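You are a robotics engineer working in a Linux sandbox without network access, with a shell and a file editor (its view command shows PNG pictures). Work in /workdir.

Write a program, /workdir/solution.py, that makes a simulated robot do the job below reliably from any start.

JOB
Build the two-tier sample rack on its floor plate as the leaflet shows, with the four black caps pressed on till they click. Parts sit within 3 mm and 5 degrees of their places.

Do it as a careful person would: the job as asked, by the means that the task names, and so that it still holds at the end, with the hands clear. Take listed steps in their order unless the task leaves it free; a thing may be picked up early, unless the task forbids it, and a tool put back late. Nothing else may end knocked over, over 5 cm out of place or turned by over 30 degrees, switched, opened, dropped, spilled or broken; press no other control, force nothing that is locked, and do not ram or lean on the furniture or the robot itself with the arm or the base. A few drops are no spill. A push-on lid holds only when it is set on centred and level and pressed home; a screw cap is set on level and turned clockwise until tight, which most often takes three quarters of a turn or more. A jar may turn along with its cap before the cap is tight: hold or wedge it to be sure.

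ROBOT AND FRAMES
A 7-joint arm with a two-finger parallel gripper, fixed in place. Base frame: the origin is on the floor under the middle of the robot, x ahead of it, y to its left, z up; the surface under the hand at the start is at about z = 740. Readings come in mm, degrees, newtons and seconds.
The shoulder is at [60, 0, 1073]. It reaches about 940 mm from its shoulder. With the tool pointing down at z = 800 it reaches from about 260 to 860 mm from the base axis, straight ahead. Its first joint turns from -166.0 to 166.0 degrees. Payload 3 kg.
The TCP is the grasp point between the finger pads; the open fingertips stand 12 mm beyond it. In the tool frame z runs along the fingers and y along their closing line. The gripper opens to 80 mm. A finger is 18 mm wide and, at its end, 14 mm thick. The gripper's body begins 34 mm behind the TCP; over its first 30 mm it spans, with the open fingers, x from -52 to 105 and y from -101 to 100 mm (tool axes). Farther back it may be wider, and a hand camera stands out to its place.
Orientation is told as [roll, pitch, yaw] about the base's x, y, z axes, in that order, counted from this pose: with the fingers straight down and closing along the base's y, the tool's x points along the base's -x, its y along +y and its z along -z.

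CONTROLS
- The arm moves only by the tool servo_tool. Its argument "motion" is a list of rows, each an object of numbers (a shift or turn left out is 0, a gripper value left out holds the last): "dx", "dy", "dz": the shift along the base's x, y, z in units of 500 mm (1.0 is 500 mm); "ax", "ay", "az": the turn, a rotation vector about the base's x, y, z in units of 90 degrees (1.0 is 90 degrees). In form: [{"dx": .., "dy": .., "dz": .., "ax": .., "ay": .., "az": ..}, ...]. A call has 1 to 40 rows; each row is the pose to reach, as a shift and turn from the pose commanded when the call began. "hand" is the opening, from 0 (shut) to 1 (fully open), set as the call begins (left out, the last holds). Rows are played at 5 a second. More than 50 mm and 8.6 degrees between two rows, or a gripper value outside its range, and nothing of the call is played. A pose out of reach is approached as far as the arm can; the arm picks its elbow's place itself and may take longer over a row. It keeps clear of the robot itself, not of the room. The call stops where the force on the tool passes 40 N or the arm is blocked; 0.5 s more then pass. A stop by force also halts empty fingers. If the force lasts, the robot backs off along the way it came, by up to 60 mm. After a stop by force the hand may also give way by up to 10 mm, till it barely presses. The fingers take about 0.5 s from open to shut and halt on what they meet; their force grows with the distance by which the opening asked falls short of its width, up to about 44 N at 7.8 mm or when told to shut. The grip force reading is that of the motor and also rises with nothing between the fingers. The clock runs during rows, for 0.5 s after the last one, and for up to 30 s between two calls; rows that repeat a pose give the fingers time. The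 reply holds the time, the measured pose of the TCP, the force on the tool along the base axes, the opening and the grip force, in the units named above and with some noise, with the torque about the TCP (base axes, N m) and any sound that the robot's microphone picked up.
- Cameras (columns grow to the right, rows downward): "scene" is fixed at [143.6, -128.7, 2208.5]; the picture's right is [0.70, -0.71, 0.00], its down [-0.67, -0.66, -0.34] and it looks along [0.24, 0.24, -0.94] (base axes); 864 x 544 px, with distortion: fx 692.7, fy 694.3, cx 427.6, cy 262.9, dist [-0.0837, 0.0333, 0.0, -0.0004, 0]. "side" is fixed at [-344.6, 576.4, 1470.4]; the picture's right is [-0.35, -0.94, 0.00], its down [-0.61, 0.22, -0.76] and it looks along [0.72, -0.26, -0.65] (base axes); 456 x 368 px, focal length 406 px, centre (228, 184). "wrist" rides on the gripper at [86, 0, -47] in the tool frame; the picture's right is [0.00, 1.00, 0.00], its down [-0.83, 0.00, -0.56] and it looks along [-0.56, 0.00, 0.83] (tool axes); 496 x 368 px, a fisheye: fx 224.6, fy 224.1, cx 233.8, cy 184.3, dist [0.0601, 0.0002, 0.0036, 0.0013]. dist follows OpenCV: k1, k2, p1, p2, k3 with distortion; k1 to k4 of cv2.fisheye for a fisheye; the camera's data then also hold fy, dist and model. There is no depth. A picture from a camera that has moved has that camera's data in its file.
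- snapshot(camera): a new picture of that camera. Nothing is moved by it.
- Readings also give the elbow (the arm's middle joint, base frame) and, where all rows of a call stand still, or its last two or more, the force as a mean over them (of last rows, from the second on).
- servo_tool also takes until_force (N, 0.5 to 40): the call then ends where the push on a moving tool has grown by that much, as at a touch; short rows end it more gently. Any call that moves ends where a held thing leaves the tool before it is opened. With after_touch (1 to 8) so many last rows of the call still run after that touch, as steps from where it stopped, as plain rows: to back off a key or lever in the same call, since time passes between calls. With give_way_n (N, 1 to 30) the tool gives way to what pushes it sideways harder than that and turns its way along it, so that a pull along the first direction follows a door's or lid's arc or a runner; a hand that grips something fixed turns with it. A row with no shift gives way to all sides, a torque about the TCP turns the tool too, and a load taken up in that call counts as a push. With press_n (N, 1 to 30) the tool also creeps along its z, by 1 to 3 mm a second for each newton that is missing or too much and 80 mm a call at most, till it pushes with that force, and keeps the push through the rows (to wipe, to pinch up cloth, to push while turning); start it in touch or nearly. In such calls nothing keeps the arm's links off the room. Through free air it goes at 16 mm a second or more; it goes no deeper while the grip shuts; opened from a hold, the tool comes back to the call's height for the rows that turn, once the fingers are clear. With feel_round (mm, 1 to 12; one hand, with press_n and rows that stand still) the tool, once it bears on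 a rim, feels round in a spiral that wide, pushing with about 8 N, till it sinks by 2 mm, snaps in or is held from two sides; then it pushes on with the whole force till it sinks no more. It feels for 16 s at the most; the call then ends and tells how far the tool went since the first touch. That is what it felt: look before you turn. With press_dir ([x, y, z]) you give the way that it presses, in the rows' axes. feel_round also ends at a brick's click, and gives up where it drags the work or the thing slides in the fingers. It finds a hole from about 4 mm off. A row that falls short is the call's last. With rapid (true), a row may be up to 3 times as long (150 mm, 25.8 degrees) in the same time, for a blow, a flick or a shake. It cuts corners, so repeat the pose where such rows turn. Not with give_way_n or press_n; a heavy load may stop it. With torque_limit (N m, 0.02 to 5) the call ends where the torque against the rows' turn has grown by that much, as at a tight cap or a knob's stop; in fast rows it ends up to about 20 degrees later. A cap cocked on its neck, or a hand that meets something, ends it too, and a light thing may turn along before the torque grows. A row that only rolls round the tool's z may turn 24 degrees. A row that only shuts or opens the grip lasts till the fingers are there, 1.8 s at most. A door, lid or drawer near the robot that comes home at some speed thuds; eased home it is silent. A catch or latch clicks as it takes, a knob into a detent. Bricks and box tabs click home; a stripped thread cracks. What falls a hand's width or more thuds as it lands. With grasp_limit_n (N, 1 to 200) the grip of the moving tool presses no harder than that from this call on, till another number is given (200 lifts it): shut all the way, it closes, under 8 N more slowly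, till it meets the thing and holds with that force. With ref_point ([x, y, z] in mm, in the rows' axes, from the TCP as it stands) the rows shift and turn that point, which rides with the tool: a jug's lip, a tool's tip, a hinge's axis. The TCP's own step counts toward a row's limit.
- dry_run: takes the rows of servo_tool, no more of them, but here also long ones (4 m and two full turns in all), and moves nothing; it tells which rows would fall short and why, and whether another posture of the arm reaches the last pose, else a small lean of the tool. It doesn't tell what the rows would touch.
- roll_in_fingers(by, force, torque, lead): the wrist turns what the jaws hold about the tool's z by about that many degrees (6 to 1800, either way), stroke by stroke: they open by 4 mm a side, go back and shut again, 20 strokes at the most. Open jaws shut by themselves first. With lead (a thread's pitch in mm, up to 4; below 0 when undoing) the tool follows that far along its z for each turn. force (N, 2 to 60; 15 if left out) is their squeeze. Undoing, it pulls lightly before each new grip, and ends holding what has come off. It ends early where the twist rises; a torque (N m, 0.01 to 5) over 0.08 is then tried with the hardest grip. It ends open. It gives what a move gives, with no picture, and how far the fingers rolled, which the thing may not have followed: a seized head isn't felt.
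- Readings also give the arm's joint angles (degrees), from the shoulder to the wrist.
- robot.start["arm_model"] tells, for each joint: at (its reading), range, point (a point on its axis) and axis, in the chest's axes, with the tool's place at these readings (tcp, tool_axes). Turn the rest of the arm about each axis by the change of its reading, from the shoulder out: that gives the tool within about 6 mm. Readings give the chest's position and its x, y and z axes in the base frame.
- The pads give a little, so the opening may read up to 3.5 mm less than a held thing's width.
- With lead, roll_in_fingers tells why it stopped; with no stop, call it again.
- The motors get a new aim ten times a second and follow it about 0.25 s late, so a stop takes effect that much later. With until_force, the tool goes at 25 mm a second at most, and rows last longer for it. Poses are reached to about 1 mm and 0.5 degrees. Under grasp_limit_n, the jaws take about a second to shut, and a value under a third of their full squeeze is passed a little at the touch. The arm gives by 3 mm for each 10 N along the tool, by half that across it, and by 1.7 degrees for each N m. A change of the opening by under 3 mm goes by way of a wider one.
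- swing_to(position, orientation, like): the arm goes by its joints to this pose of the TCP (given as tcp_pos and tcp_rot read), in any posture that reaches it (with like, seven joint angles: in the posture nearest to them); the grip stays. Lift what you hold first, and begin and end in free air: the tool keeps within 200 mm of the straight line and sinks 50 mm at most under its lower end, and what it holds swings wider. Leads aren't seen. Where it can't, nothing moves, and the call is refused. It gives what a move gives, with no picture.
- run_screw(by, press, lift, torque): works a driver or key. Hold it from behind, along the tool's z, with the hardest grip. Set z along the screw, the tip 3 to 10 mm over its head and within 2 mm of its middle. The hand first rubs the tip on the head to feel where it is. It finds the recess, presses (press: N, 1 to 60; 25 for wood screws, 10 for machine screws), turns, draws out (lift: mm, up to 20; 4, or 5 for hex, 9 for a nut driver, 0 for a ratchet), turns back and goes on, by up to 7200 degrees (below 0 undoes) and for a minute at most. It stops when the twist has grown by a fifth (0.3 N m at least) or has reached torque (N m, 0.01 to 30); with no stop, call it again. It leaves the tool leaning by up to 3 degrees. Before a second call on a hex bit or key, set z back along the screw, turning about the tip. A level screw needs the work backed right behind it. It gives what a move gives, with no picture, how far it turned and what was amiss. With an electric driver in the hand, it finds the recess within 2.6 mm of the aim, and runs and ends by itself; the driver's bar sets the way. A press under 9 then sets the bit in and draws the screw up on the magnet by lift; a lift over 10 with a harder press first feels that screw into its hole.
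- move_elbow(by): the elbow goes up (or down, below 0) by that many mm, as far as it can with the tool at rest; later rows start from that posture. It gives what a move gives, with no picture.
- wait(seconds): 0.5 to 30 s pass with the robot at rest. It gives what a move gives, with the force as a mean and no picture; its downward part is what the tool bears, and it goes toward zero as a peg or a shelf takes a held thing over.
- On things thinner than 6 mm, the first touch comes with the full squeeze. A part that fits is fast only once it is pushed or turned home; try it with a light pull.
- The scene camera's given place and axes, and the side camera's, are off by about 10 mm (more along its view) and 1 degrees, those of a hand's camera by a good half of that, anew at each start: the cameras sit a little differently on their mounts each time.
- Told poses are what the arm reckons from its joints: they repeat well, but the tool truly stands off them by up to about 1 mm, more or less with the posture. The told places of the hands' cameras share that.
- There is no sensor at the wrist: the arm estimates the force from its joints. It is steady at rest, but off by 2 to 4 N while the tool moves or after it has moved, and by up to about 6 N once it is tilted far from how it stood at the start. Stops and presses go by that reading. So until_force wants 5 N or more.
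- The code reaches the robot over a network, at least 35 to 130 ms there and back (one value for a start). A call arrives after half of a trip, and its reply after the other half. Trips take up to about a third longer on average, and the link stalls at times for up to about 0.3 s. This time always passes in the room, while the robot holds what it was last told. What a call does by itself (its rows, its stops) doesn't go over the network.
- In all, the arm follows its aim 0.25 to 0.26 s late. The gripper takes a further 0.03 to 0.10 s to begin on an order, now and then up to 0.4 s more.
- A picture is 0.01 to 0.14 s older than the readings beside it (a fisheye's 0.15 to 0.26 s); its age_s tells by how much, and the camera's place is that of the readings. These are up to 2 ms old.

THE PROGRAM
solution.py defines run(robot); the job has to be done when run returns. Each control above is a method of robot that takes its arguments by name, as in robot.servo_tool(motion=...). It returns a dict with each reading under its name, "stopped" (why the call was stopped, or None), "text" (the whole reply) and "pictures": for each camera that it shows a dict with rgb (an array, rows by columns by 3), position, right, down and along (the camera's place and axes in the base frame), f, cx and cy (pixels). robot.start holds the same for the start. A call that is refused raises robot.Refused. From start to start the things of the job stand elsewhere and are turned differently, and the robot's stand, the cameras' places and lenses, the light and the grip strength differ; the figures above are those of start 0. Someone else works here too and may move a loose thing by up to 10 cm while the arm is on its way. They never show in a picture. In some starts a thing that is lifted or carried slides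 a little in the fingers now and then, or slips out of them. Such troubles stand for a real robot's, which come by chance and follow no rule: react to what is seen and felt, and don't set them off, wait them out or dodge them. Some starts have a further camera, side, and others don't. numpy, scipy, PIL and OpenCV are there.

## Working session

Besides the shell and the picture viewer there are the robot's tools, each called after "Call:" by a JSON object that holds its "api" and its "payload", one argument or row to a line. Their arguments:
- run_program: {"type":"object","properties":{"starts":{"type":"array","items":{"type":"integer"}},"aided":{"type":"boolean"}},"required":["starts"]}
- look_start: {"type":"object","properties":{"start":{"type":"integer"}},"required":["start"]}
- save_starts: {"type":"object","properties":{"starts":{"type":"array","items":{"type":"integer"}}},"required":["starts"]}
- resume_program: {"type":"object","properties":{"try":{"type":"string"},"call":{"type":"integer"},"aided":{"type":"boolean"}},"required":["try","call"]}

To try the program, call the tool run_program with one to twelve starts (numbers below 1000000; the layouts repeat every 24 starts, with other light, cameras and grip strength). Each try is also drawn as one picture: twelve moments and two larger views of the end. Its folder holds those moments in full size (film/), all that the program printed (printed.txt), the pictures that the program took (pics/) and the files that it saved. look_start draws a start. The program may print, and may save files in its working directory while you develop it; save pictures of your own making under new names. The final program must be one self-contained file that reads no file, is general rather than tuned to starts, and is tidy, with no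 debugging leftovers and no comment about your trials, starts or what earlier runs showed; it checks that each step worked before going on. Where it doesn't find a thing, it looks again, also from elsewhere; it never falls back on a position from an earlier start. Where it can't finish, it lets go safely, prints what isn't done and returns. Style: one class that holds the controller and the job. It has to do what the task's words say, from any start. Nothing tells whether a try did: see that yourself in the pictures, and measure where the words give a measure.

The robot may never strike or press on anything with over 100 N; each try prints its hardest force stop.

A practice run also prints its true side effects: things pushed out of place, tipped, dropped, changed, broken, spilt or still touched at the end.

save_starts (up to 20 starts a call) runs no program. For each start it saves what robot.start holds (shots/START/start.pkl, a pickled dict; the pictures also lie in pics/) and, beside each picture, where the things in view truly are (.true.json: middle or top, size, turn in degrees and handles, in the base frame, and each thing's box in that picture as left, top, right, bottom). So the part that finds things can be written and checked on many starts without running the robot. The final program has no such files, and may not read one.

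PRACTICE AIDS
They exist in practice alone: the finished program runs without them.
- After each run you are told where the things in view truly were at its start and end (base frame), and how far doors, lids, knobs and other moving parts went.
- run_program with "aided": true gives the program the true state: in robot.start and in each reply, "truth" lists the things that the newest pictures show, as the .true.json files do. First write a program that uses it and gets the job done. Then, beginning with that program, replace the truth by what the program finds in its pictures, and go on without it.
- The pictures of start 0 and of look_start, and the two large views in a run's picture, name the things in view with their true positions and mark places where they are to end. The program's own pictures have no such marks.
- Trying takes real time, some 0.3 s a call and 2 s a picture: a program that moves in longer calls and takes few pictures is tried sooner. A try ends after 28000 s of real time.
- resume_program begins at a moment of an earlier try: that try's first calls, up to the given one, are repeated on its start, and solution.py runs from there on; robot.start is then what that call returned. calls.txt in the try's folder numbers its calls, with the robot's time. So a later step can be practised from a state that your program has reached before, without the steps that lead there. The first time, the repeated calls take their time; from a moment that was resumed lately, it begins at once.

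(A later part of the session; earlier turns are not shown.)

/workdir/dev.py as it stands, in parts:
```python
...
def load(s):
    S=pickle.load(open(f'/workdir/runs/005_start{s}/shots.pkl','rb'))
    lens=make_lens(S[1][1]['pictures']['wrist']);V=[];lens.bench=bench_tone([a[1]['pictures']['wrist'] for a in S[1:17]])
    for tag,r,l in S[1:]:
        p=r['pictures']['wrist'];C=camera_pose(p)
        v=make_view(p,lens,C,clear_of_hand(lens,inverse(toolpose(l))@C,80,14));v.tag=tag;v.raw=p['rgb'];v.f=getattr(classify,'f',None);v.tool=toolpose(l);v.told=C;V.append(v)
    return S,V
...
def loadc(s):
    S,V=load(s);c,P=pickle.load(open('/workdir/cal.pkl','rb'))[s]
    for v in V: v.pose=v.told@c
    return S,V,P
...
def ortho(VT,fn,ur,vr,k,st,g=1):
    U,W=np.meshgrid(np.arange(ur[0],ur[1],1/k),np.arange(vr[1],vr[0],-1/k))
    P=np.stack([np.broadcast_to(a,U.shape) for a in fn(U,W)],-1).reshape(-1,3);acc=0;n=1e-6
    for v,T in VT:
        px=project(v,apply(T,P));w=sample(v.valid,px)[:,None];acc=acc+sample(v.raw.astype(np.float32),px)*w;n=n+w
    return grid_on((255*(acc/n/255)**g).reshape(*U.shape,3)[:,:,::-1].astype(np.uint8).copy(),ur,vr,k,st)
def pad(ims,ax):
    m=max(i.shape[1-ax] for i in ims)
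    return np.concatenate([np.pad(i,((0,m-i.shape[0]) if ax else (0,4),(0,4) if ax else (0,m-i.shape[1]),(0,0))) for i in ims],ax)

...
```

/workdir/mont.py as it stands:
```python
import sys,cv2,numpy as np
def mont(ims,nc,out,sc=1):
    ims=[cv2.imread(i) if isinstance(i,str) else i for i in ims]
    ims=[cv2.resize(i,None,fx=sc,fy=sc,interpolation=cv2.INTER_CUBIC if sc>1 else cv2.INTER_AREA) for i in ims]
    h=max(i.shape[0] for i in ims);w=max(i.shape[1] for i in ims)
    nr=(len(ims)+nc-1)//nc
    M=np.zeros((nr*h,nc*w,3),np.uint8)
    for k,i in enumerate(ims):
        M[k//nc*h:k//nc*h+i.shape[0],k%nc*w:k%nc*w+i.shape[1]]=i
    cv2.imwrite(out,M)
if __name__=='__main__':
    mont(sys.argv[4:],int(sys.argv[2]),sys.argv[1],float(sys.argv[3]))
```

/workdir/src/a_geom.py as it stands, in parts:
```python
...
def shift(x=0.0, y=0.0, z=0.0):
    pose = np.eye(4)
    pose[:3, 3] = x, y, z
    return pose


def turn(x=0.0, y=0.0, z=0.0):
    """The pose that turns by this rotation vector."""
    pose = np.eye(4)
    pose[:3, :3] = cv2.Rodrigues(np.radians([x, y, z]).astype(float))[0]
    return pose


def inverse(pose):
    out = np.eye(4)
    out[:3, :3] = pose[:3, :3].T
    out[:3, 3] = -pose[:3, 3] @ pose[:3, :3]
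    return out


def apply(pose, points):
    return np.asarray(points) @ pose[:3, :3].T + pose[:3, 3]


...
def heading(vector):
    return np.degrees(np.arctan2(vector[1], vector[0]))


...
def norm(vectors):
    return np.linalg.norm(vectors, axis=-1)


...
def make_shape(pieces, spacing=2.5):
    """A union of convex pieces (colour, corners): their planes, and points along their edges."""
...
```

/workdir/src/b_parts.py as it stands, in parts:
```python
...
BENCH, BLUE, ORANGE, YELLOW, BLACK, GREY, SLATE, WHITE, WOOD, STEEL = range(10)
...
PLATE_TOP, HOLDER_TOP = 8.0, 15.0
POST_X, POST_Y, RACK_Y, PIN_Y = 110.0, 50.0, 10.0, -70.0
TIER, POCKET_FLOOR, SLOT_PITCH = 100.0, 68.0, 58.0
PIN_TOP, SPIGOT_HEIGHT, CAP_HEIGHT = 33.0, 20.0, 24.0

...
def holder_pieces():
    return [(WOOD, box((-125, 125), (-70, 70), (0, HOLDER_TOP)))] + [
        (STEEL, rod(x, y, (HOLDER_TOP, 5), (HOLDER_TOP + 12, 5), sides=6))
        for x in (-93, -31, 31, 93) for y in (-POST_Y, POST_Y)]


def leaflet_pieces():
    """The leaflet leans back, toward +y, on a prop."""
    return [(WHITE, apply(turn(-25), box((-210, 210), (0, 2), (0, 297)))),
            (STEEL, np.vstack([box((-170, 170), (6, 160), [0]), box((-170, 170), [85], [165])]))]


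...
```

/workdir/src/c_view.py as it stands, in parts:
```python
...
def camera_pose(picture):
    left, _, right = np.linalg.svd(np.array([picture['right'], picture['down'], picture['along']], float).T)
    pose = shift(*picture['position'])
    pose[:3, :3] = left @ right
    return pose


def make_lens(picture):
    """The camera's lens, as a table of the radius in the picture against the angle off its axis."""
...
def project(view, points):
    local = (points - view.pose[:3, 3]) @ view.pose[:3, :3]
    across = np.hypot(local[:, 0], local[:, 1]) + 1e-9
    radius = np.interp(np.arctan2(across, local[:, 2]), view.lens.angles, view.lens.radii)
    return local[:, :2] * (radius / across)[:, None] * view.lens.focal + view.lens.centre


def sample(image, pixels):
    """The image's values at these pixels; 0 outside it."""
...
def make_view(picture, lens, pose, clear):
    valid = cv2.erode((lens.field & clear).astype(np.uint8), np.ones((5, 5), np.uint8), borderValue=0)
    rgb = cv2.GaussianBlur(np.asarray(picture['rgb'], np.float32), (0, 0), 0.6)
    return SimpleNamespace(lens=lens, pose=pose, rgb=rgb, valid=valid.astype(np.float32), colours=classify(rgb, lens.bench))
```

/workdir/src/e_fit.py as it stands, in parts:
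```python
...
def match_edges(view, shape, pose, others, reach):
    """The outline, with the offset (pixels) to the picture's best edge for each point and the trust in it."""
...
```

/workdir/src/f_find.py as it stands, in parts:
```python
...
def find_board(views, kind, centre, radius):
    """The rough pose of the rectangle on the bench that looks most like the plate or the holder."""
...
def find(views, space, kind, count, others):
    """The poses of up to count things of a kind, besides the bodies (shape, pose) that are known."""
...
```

View /workdir/v/a.png

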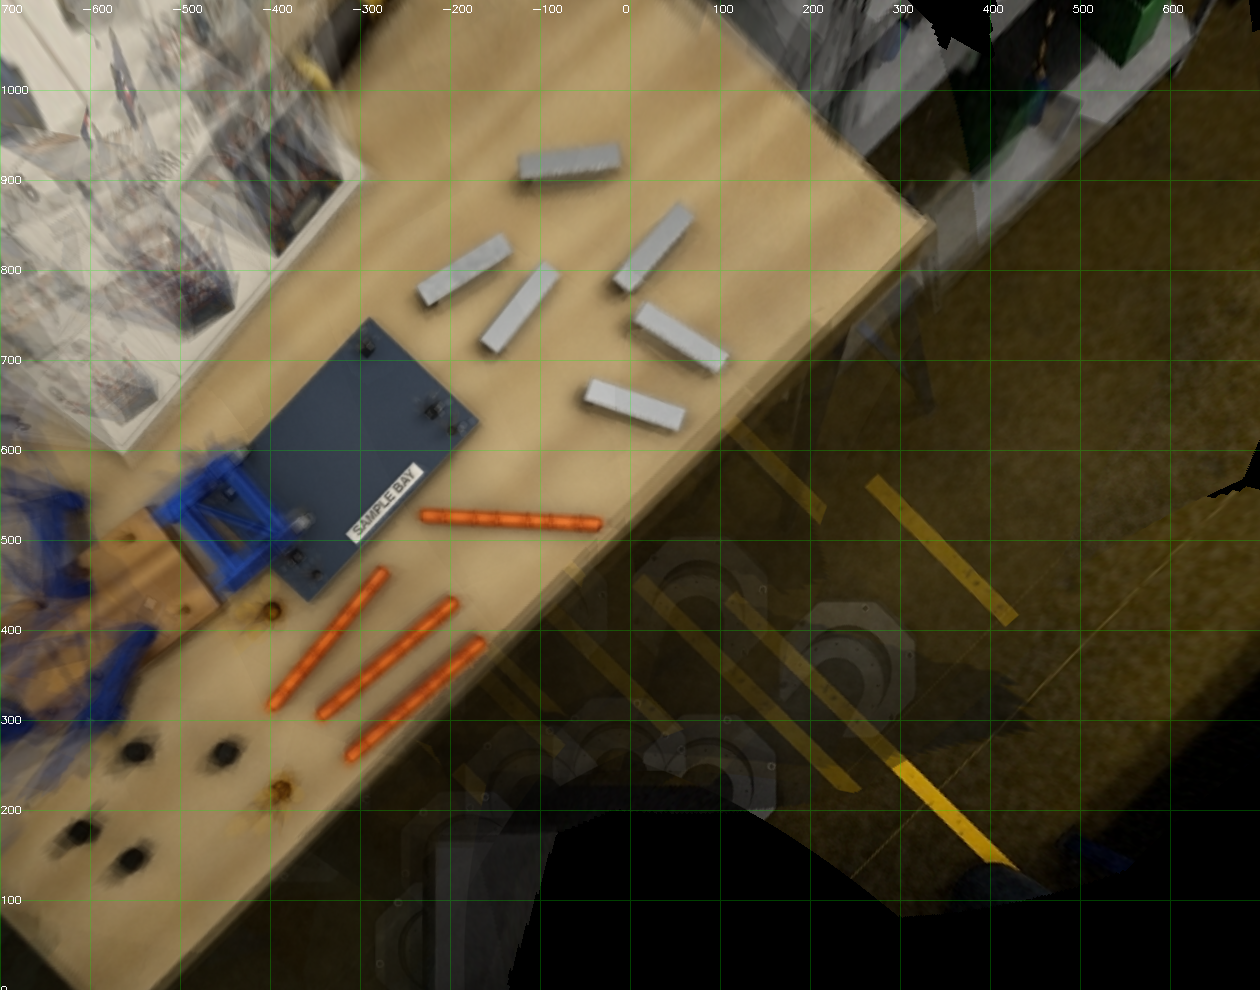

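```bash
cd /workdir && cat > t7.py <<'E'
from dev import *
S,V,P=loadc(28)
caps=[(265,449),(266,548),(176,608),(146,553)]
ims=[]
for c in caps:
    L=sorted(V,key=lambda v:norm(v.pose[:3,3]-(*c,750)) if sample(v.valid,project(v,np.array([[*c,750.]])))[0]>.9 else 1e9)[:6]
    for v in L:
        px=project(v,np.array([[*c,750.]]))[0]
        im=cv2.getRectSubPix(np.ascontiguousarray(v.raw[:,:,::-1]),(36,36),tuple(px))
        ims.append(cv2.resize(im,None,fx=5,fy=5,interpolation=cv2.INTER_CUBIC))
A=np.vstack([np.hstack(ims[i*6:i*6+6]) for i in range(4)])
S=pickle.load(open('runs/004_start20/shots.pkl','rb'))
B=np.vstack([S[i][1]['pictures']['wrist']['rgb'][:,:,::-1] for i in (30,31)])
cv2.imwrite('v/a.png',pad([A,B],1))
print([ (i,s[0]) for i,s in enumerate(S)])
E
python3 t7.py
```

```text
[(0, 'plate'), (1, 'plate'), (2, 'plate'), (3, 'plate'), (4, 'plate'), (5, 'pins'), (6, 'pins'), (7, 'pins'), (8, 'beam above'), (9, 'beam near'), (10, 'beam gripped'), (11, 'beam held'), (12, 'beam side0'), (13, 'beam side-45'), (14, 'beam side-88'), (15, 'beam side45'), (16, 'beam side88'), (17, 'beam under45'), (18, 'beam under90'), (19, 'bar above'), (20, 'bar near'), (21, 'bar gripped'), (22, 'bar held'), (23, 'bar side0'), (24, 'bar side-45'), (25, 'bar side-88'), (26, 'bar side45'), (27, 'bar side88'), (28, 'bar under45'), (29, 'bar under90'), (30, 'cap above'), (31, 'cap near'), (32, 'cap gripped'), (33, 'cap held'), (34, 'cap side0'), (35, 'cap side-45'), (36, 'cap side-88'), (37, 'cap side45'), (38, 'cap side88'), (39, 'cap under45'), (40, 'cap under90'), (41, 'frame above'), (42, 'frame near'), (43, 'frame gripped'), (44, 'frame held'), (45, 'frame side0'), (46, 'frame side-45'), (47, 'frame side-88'), (48, 'frame side45'), (49, 'frame side88'), (50, 'frame under45'), (51, 'frame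 under90'), (52, 'bollard above'), (53, 'bollard near'), (54, 'bollard gripped'), (55, 'bollard held'), (56, 'bollard side0'), (57, 'bollard side-45'), (58, 'bollard side-88'), (59, 'bollard side45'), (60, 'bollard side88'), (61, 'bollard under45'), (62, 'bollard under90')]
```

View /workdir/v/a.png

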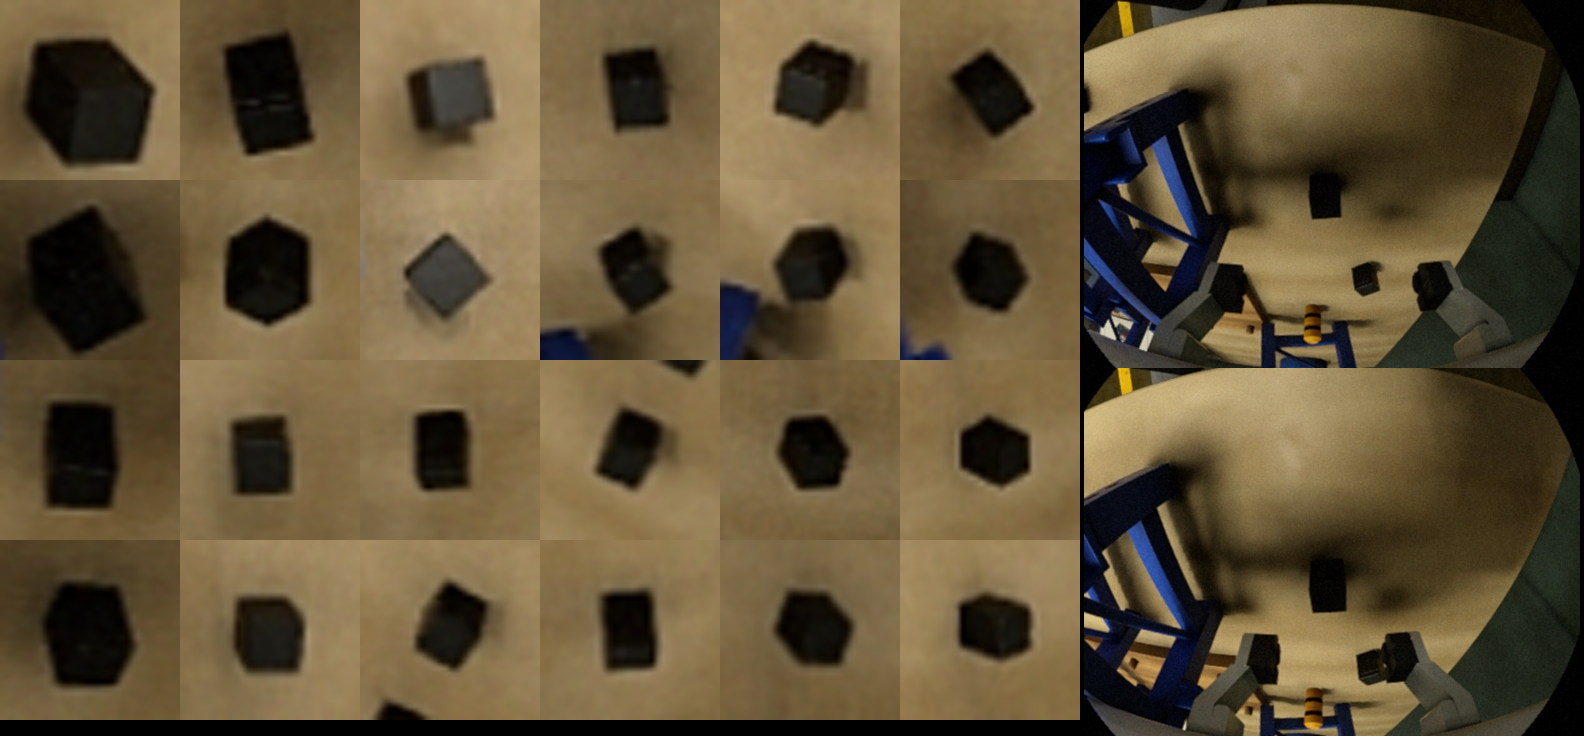

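```bash
cd /workdir && cat > t7.py <<'E'
from dev import *
S,V,P=loadc(28)
caps=[(265,449),(266,548),(176,608),(146,553)]
sh=make_shape([(BLACK, box((-11, 11), (-11, 11), (0, 25)))], 1.5)
G=[]
for c in caps:
    r=max([fit(V,sh,shift(*c,740)@turn(0,0,y),LEVEL) for y in (0,30,60)],key=lambda a:a[1]);G.append(r[0]);print(r[0][:3,3],r[1])
for w in (18,20,21,22,23,24):
    row=[]
    for h in (20,22,24,25,26,28,30):
        sh=make_shape([(BLACK, box((-w/2, w/2), (-w/2, w/2), (0, h)))], 1.5);e=[]
        for g in G:
            p,q=fit(V,sh,g,LEVEL,reaches=(3,2))
            L=[match_edges(v,sh,p,[],3) for v in V];o=np.concatenate([l.offset[l.trust>.5] for l in L]);e.append((q,np.sqrt(np.mean(o**2))))
        row.append('%.2f/%.2f'%tuple(np.mean(e,0)))
    print(w,row)
E
python3 t7.py
cat > t8.py <<'E'
from dev import *
ims=[]
for s in (28,29,31,32,36,40):
    S,V,P=loadc(s)
    H=find_board(V[:16],'holder',P[:2,3],600)
    print(s,(inverse(P)@H)[:2,3],heading((inverse(P)@H)[:3,0]))
    ims.append(ortho([(v,H) for v in V[:16]],lambda u,w:(u,w,15+0*u),(-170,170),(-110,110),1.6,20))
mont(ims,2,'v/a.png',1)
E
python3 t8.py
```

```text
[265.3 448.2 740. ] 0.4995434673412742
[263.91 548.16 740.  ] 0.512701271103
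[178.25 608.05 740.  ] 0.5589110675913673
[145.97 550.88 740.  ] 0.5517061550728987
18 ['0.83/0.78', '0.88/0.65', '0.87/0.70', '0.83/0.78', '0.78/0.88', '0.69/1.05', '0.63/1.15']
20 ['0.86/0.71', '0.85/0.72', '0.77/0.86', '0.71/0.96', '0.66/1.06', '0.59/1.19', '0.56/1.26']
21 ['0.79/0.86', '0.76/0.94', '0.67/1.09', '0.62/1.20', '0.57/1.28', '0.50/1.36', '0.48/1.42']
22 ['0.71/1.11', '0.66/1.19', '0.58/1.27', '0.54/1.39', '0.50/1.43', '0.44/1.50', '0.41/1.56']
23 ['0.62/1.27', '0.56/1.34', '0.51/1.45', '0.48/1.47', '0.45/1.45', '0.39/1.56', '0.35/1.64']
24 ['0.55/1.36', '0.49/1.39', '0.45/1.43', '0.43/1.46', '0.40/1.42', '0.35/1.51', '0.31/1.60']
28 [-312.98   67.14] 169.32516123766942
29 [333.4  -46.25] -11.303427340332656
31 [342.91 -58.78] -18.322923247806816
32 [292.    -1.34] -0.2633500560573719
36 [315.82  13.35] 0.970885145237334
40 [-283.     48.59] -171.05534265270458
```

View /workdir/v/a.png

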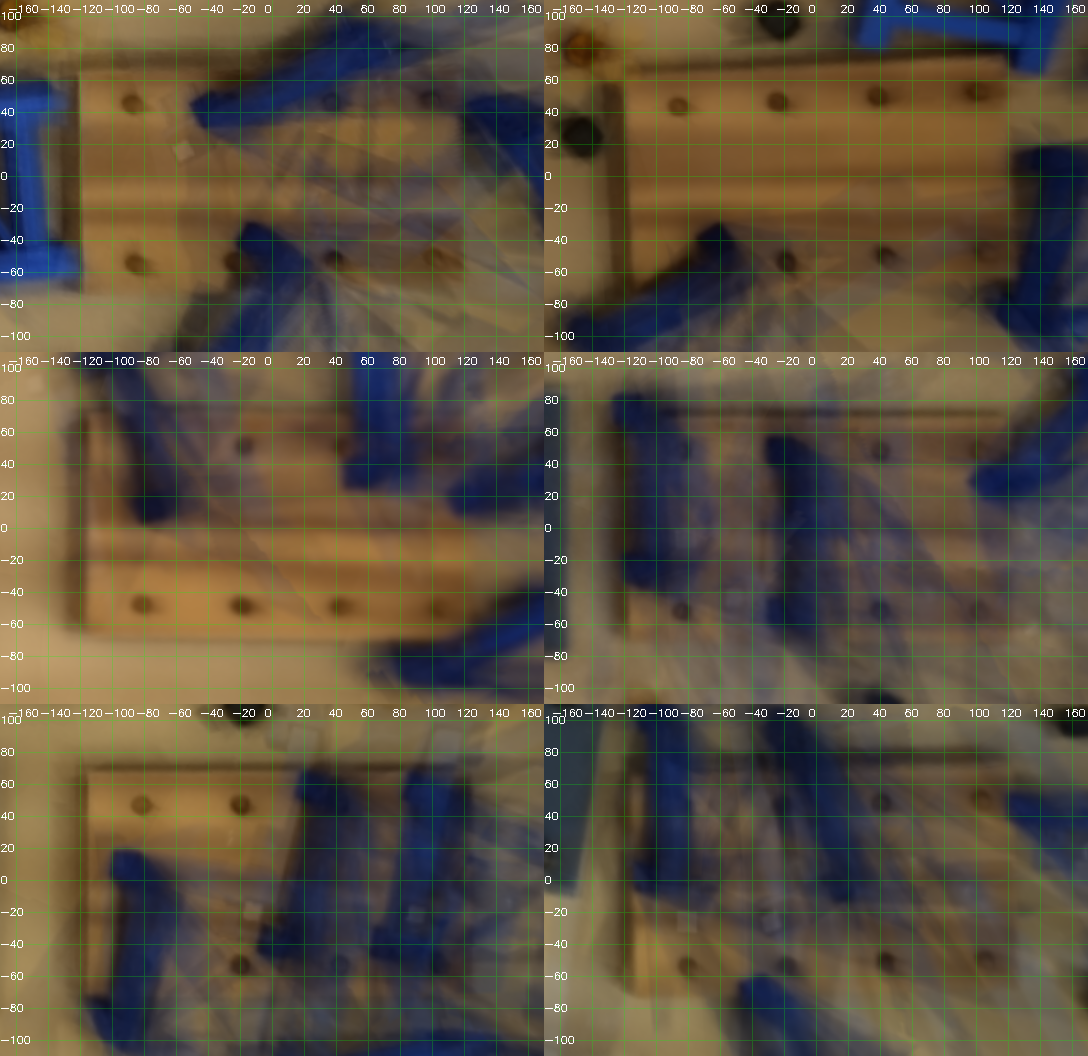

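```bash
cd /workdir && cat > t8.py <<'E'
from dev import *
ims=[]
for s in (28,29,31):
    S,V,P=loadc(s)
    ims+= [V[i].raw[:,:,::-1] for i in (2,6,7)]
mont(ims,3,'v/a.png',1)
E
python3 t8.py
```

```text
(no output)
```

View /workdir/v/a.png

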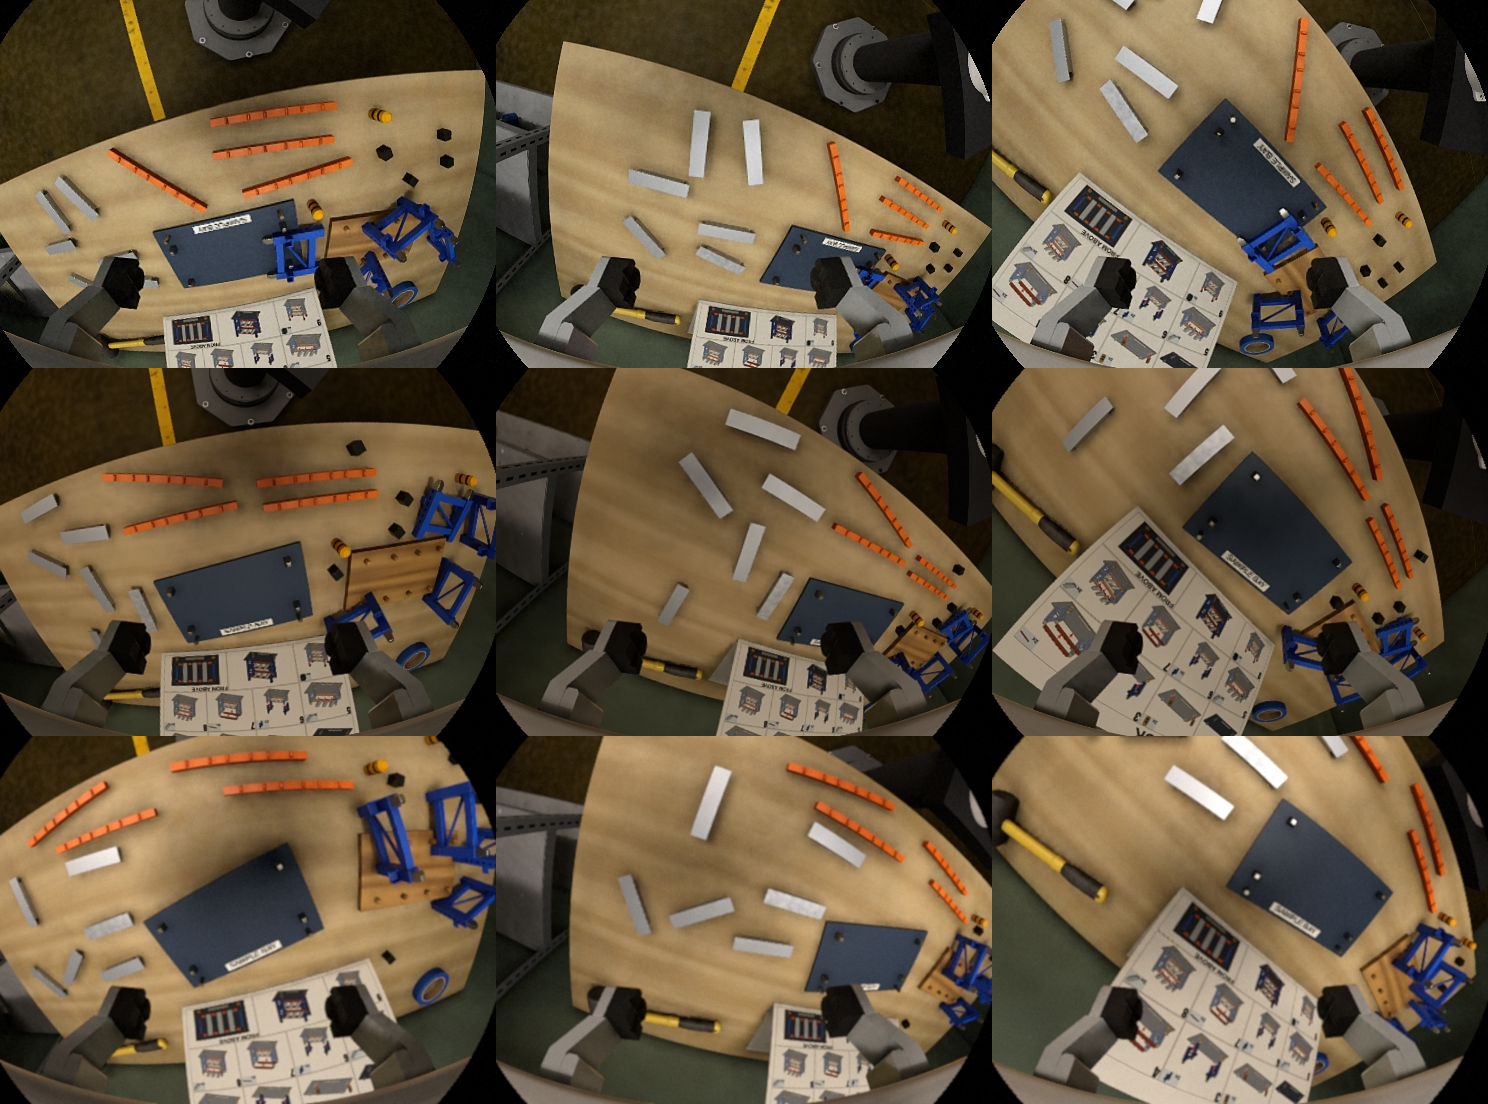

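```bash
cd /workdir && cat > t8.py <<'E'
from dev import *
from scipy.optimize import minimize
S,V,P=loadc(28);V=V[:16]
U,W=np.meshgrid(np.arange(-180,181,3.),np.arange(15,200,3.))
pts=np.c_[U.ravel(),0*U.ravel(),W.ravel()]
def T(p): return shift(751,428.5,740)@turn(0,0,-41+p[0])@shift(0,p[1])@turn(-p[2])
G=[cv2.GaussianBlur(v.rgb.mean(2),(0,0),1.5) for v in V]
def cost(p):
    X=apply(T(p),pts);A=[];M=[]
    for v,g in zip(V,G):
        px=project(v,X);A.append(sample(g,px));M.append(sample(v.valid,px)>.99)
    A=np.array(A);M=np.array(M);m=(A*M).sum(0)/(M.sum(0)+1e-9)
    return (abs(A-m)*M).sum()/M.sum()
best=min([minimize(cost,[0,-4,l],method='Powell',options=dict(xtol=.05,ftol=.002,maxfev=200),bounds=[(-5,5),(-30,30),(10,50)]) for l in (20,30)],key=lambda r:r.fun);print(best.x,best.fun)
L=T(best.x)
V0=[]
for n,p in S[0][1]['pictures'].items():
    l=make_lens(p);V0.append(make_view(p,l,camera_pose(p),l.field));print(n)
ims=[ortho([(v,L) for v in VV],lambda u,w:(u,0*u,w),(-260,260),(-40,360),1.2,20) for VV in [V]+[[v] for v in V0]]
mont(ims,2,'v/a.png',1)
E
python3 t8.py
```

```text
[ 0.57  3.94 29.76] 6.572389291079458
scene
wrist
sideTraceback (most recent call last):
  File "/workdir/t8.py", line 19, in <module>
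    ims=[ortho([(v,L) for v in VV],lambda u,w:(u,0*u,w),(-260,260),(-40,360),1.2,20) for VV in [V]+[[v] for v in V0]]
         ~~~~~^^^^^^^^^^^^^^^^^^^^^^^^^^^^^^^^^^^^^^^^^^^^^^^^^^^^^^^^^^^^^^^^^^^^^^
  File "/workdir/dev.py", line 42, in ortho
    px=project(v,apply(T,P));w=sample(v.valid,px)[:,None];acc=acc+sample(v.raw.astype(np.float32),px)*w;n=n+w
                                                                         ^^^^^
AttributeError: 'types.SimpleNamespace' object has no attribute 'raw'
```

View /workdir/v/a.png

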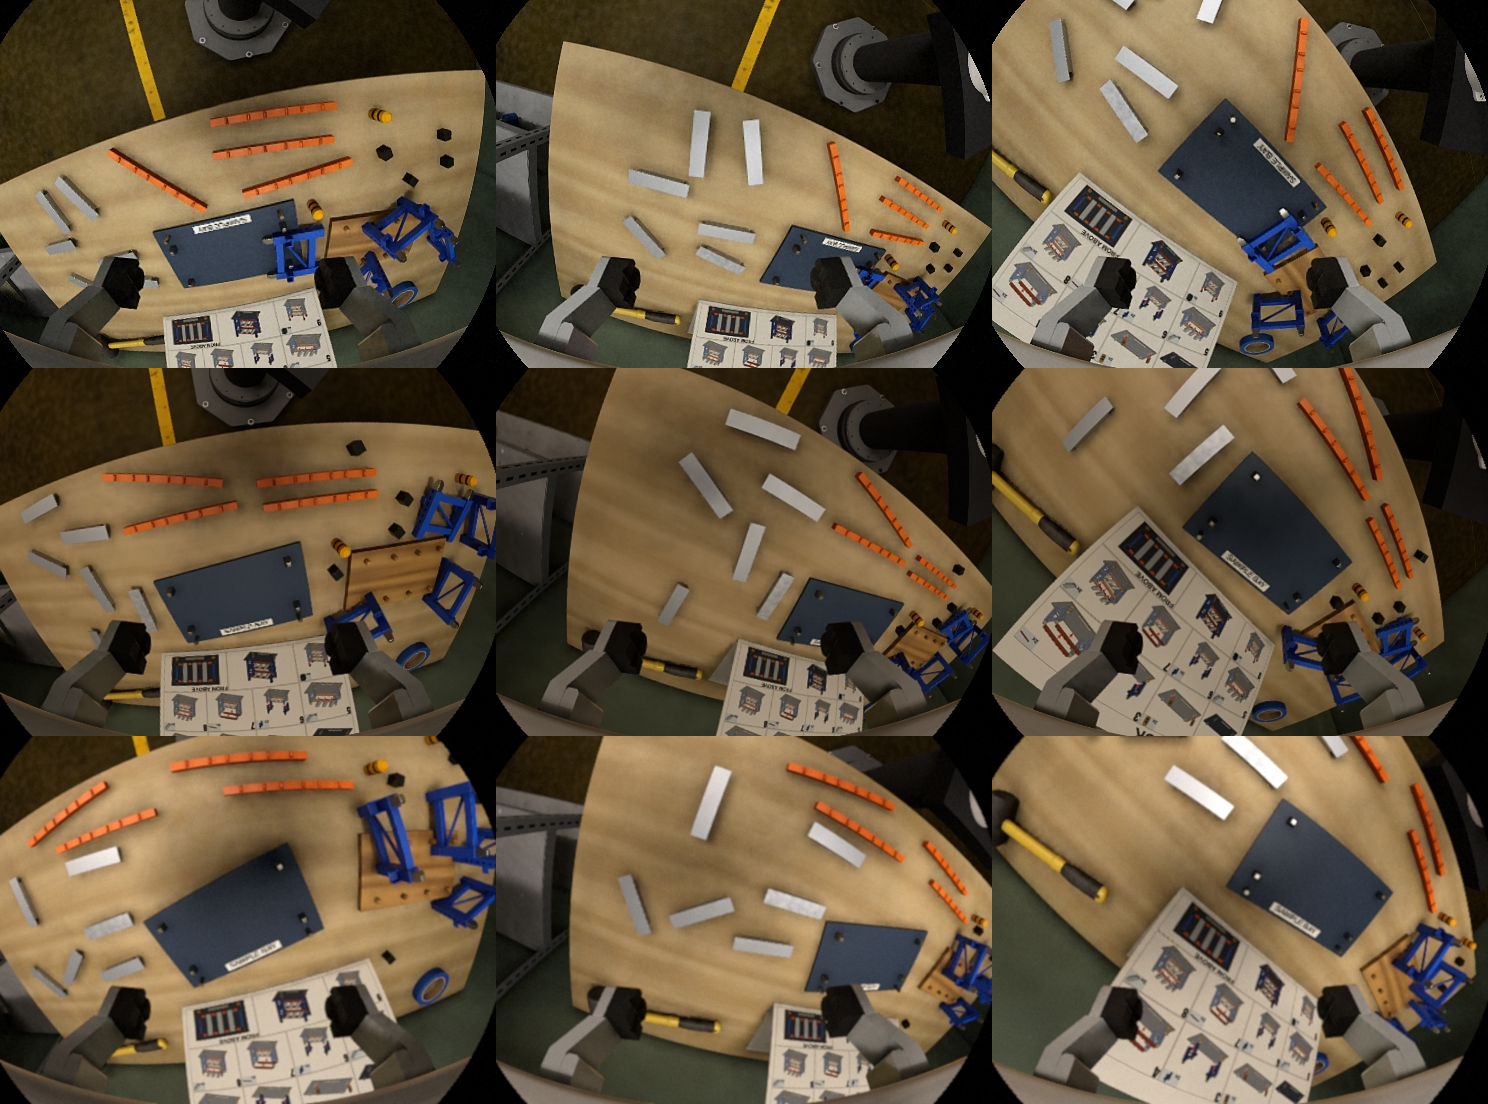

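```bash
cd /workdir && sed -i 's/v.raw.astype(np.float32)/getattr(v,"raw",v.rgb).astype(np.float32)/' dev.py && python3 t8.py && python3 -c "
import cv2;im=cv2.imread('/workdir/v/a.png');cv2.imwrite('/workdir/v/a.png',im[:im.shape[0]//2])"
```

```text
[ 0.57  3.94 29.76] 6.572389291079458
scene
wrist
side
```

View /workdir/v/a.png

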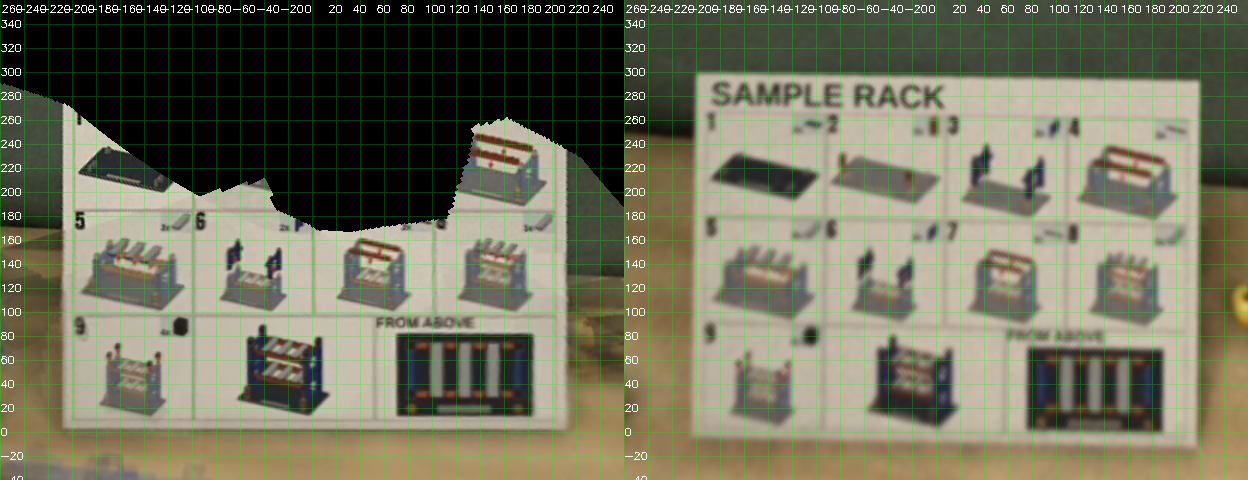

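```bash
cd /workdir && python3 - <<'E'
import re
p='src/b_parts.py';s=open(p).read()
s=s.replace("33.0, 20.0, 24.0","33.0, 20.0, 22.0")
s=s.replace("""    return [(WOOD, box((-125, 125), (-70, 70), (0, HOLDER_TOP)))] + [
        (STEEL, rod(x, y, (HOLDER_TOP, 5), (HOLDER_TOP + 12, 5), sides=6))
        for x in (-93, -31, 31, 93) for y in (-POST_Y, POST_Y)]
""","""    return [(WOOD, box((-120, 120), (-70, 70), (0, HOLDER_TOP)))]
""")
s=s.replace("apply(turn(-25), box((-210, 210), (0, 2), (0, 297)))","apply(turn(-30), box((-210, 210), (0, 2), (2, 305)))")
s=s.replace("box((-170, 170), (6, 160), [0]), box((-170, 170), [85], [165])","box((-170, 170), (8, 160), [0]), box((-170, 170), [105], [165])")
open(p,'w').write(s)
E
cat >> t5.py <<'E'
    if len(sys.argv)==2:
        for l in find.log: print(l)
E
python3 t5.py 28
```

```text
28 first 8 holder 0.41 [1288.  703.] 18 t 0.8 10.2 23.8 plate[1.2 0.3 0. ] frame[3.9 0.4 0.6] beam[1.2 0.6 0. ] bar[  8.4   0.6 180. ] bollard[0.6 0.  0. ]
    le0.2 le0.24 le0.27 le0.27 le0.18 le0.2 fr0.9/[0.85] fr0.86/[0.76] fr0.9/[0.76] fr0.76/[0.58] be0.83 be0.95 be0.79 be0.78 ba0.61 ba0.81 ba0.85 ba0.97 ba0.93 ba0.91 bo0.49 bo0.48 ca0.24 ca0.21 ca0.24 ca0.09 ca0.02 ca0.16
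('leaflet', [0.2, 0.18, 0.12, 0.09], [918.0, 458.0, 740.0])
('leaflet', [0.24, 0.2, 0.17, 0.11], [831.0, 555.0, 740.0])
('leaflet', [0.27, 0.18, 0.15, 0.14], [824.0, 666.0, 740.0])
('leaflet', [0.27, 0.21, 0.12, 0.12], [825.0, 668.0, 740.0])
('leaflet', [0.18, 0.12, 0.11, 0.08], [1024.0, 497.0, 740.0])
('leaflet', [0.2, 0.19, 0.14, 0.1], [819.0, 718.0, 740.0])
('frame', [0.9, 0.85, 0.76, 0.71, 0.57, 0.47, -0.16], [494.0, 614.0, 746.0])
('frame', [0.86, 0.76, 0.76, 0.63, 0.57, 0.37, -0.11], [355.0, 554.0, 746.0])
('frame', [0.9, 0.76, 0.76, 0.64, 0.57, 0.31, -0.16], [312.0, 724.0, 736.0])
('frame', [0.76, 0.58, 0.57, 0.57, 0.57, 0.32, 0.29], [487.0, 479.0, 757.0])
('beam', [0.83, 0.79, 0.69, 0.67], [391.0, 337.0, 740.0])
('beam', [0.95, 0.79, 0.69, 0.67], [523.0, 133.0, 740.0])
('beam', [0.79, 0.78, 0.69, 0.67], [325.0, 240.0, 740.0])
('beam', [0.78, 0.7, 0.65, 0.53], [370.0, 271.0, 740.0])
('bar', [0.61, 0.53, 0.51, 0.47], [827.0, -25.0, 764.0])
('bar', [0.81, 0.53, 0.52, 0.48], [648.0, -4.0, 740.0])
('bar', [0.85, 0.72, 0.51, 0.47], [756.0, 125.0, 740.0])
('bar', [0.97, 0.72, 0.52, 0.48], [800.0, 185.0, 737.0])
('bar', [0.93, 0.91, 0.72, 0.48], [725.0, -55.0, 737.0])
('bar', [0.91, 0.72, 0.72, 0.13], [920.0, 67.0, 736.0])
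('bollard', [0.49, 0.48, 0.4, 0.38], [422.0, 398.0, 740.0])
('bollard', [0.48, 0.4], [223.0, 387.0, 740.0])
('cap', [0.24, 0.05, 0.05, -0.01], [1122.0, -77.0, 743.0])
('cap', [0.21, 0.1, 0.05, 0.05], [103.0, 733.0, 754.0])
('cap', [0.24, 0.08, 0.05, 0.03], [1122.0, -77.0, 743.0])
('cap', [0.09, 0.04, 0.01, 0.0], [391.0, 1012.0, 748.0])
('cap', [0.02, -0.01, -0.02, -0.06], [81.0, 711.0, 748.0])
('cap', [0.16, 0.04, 0.02, -0.12], [8.0, 643.0, 745.0])
```

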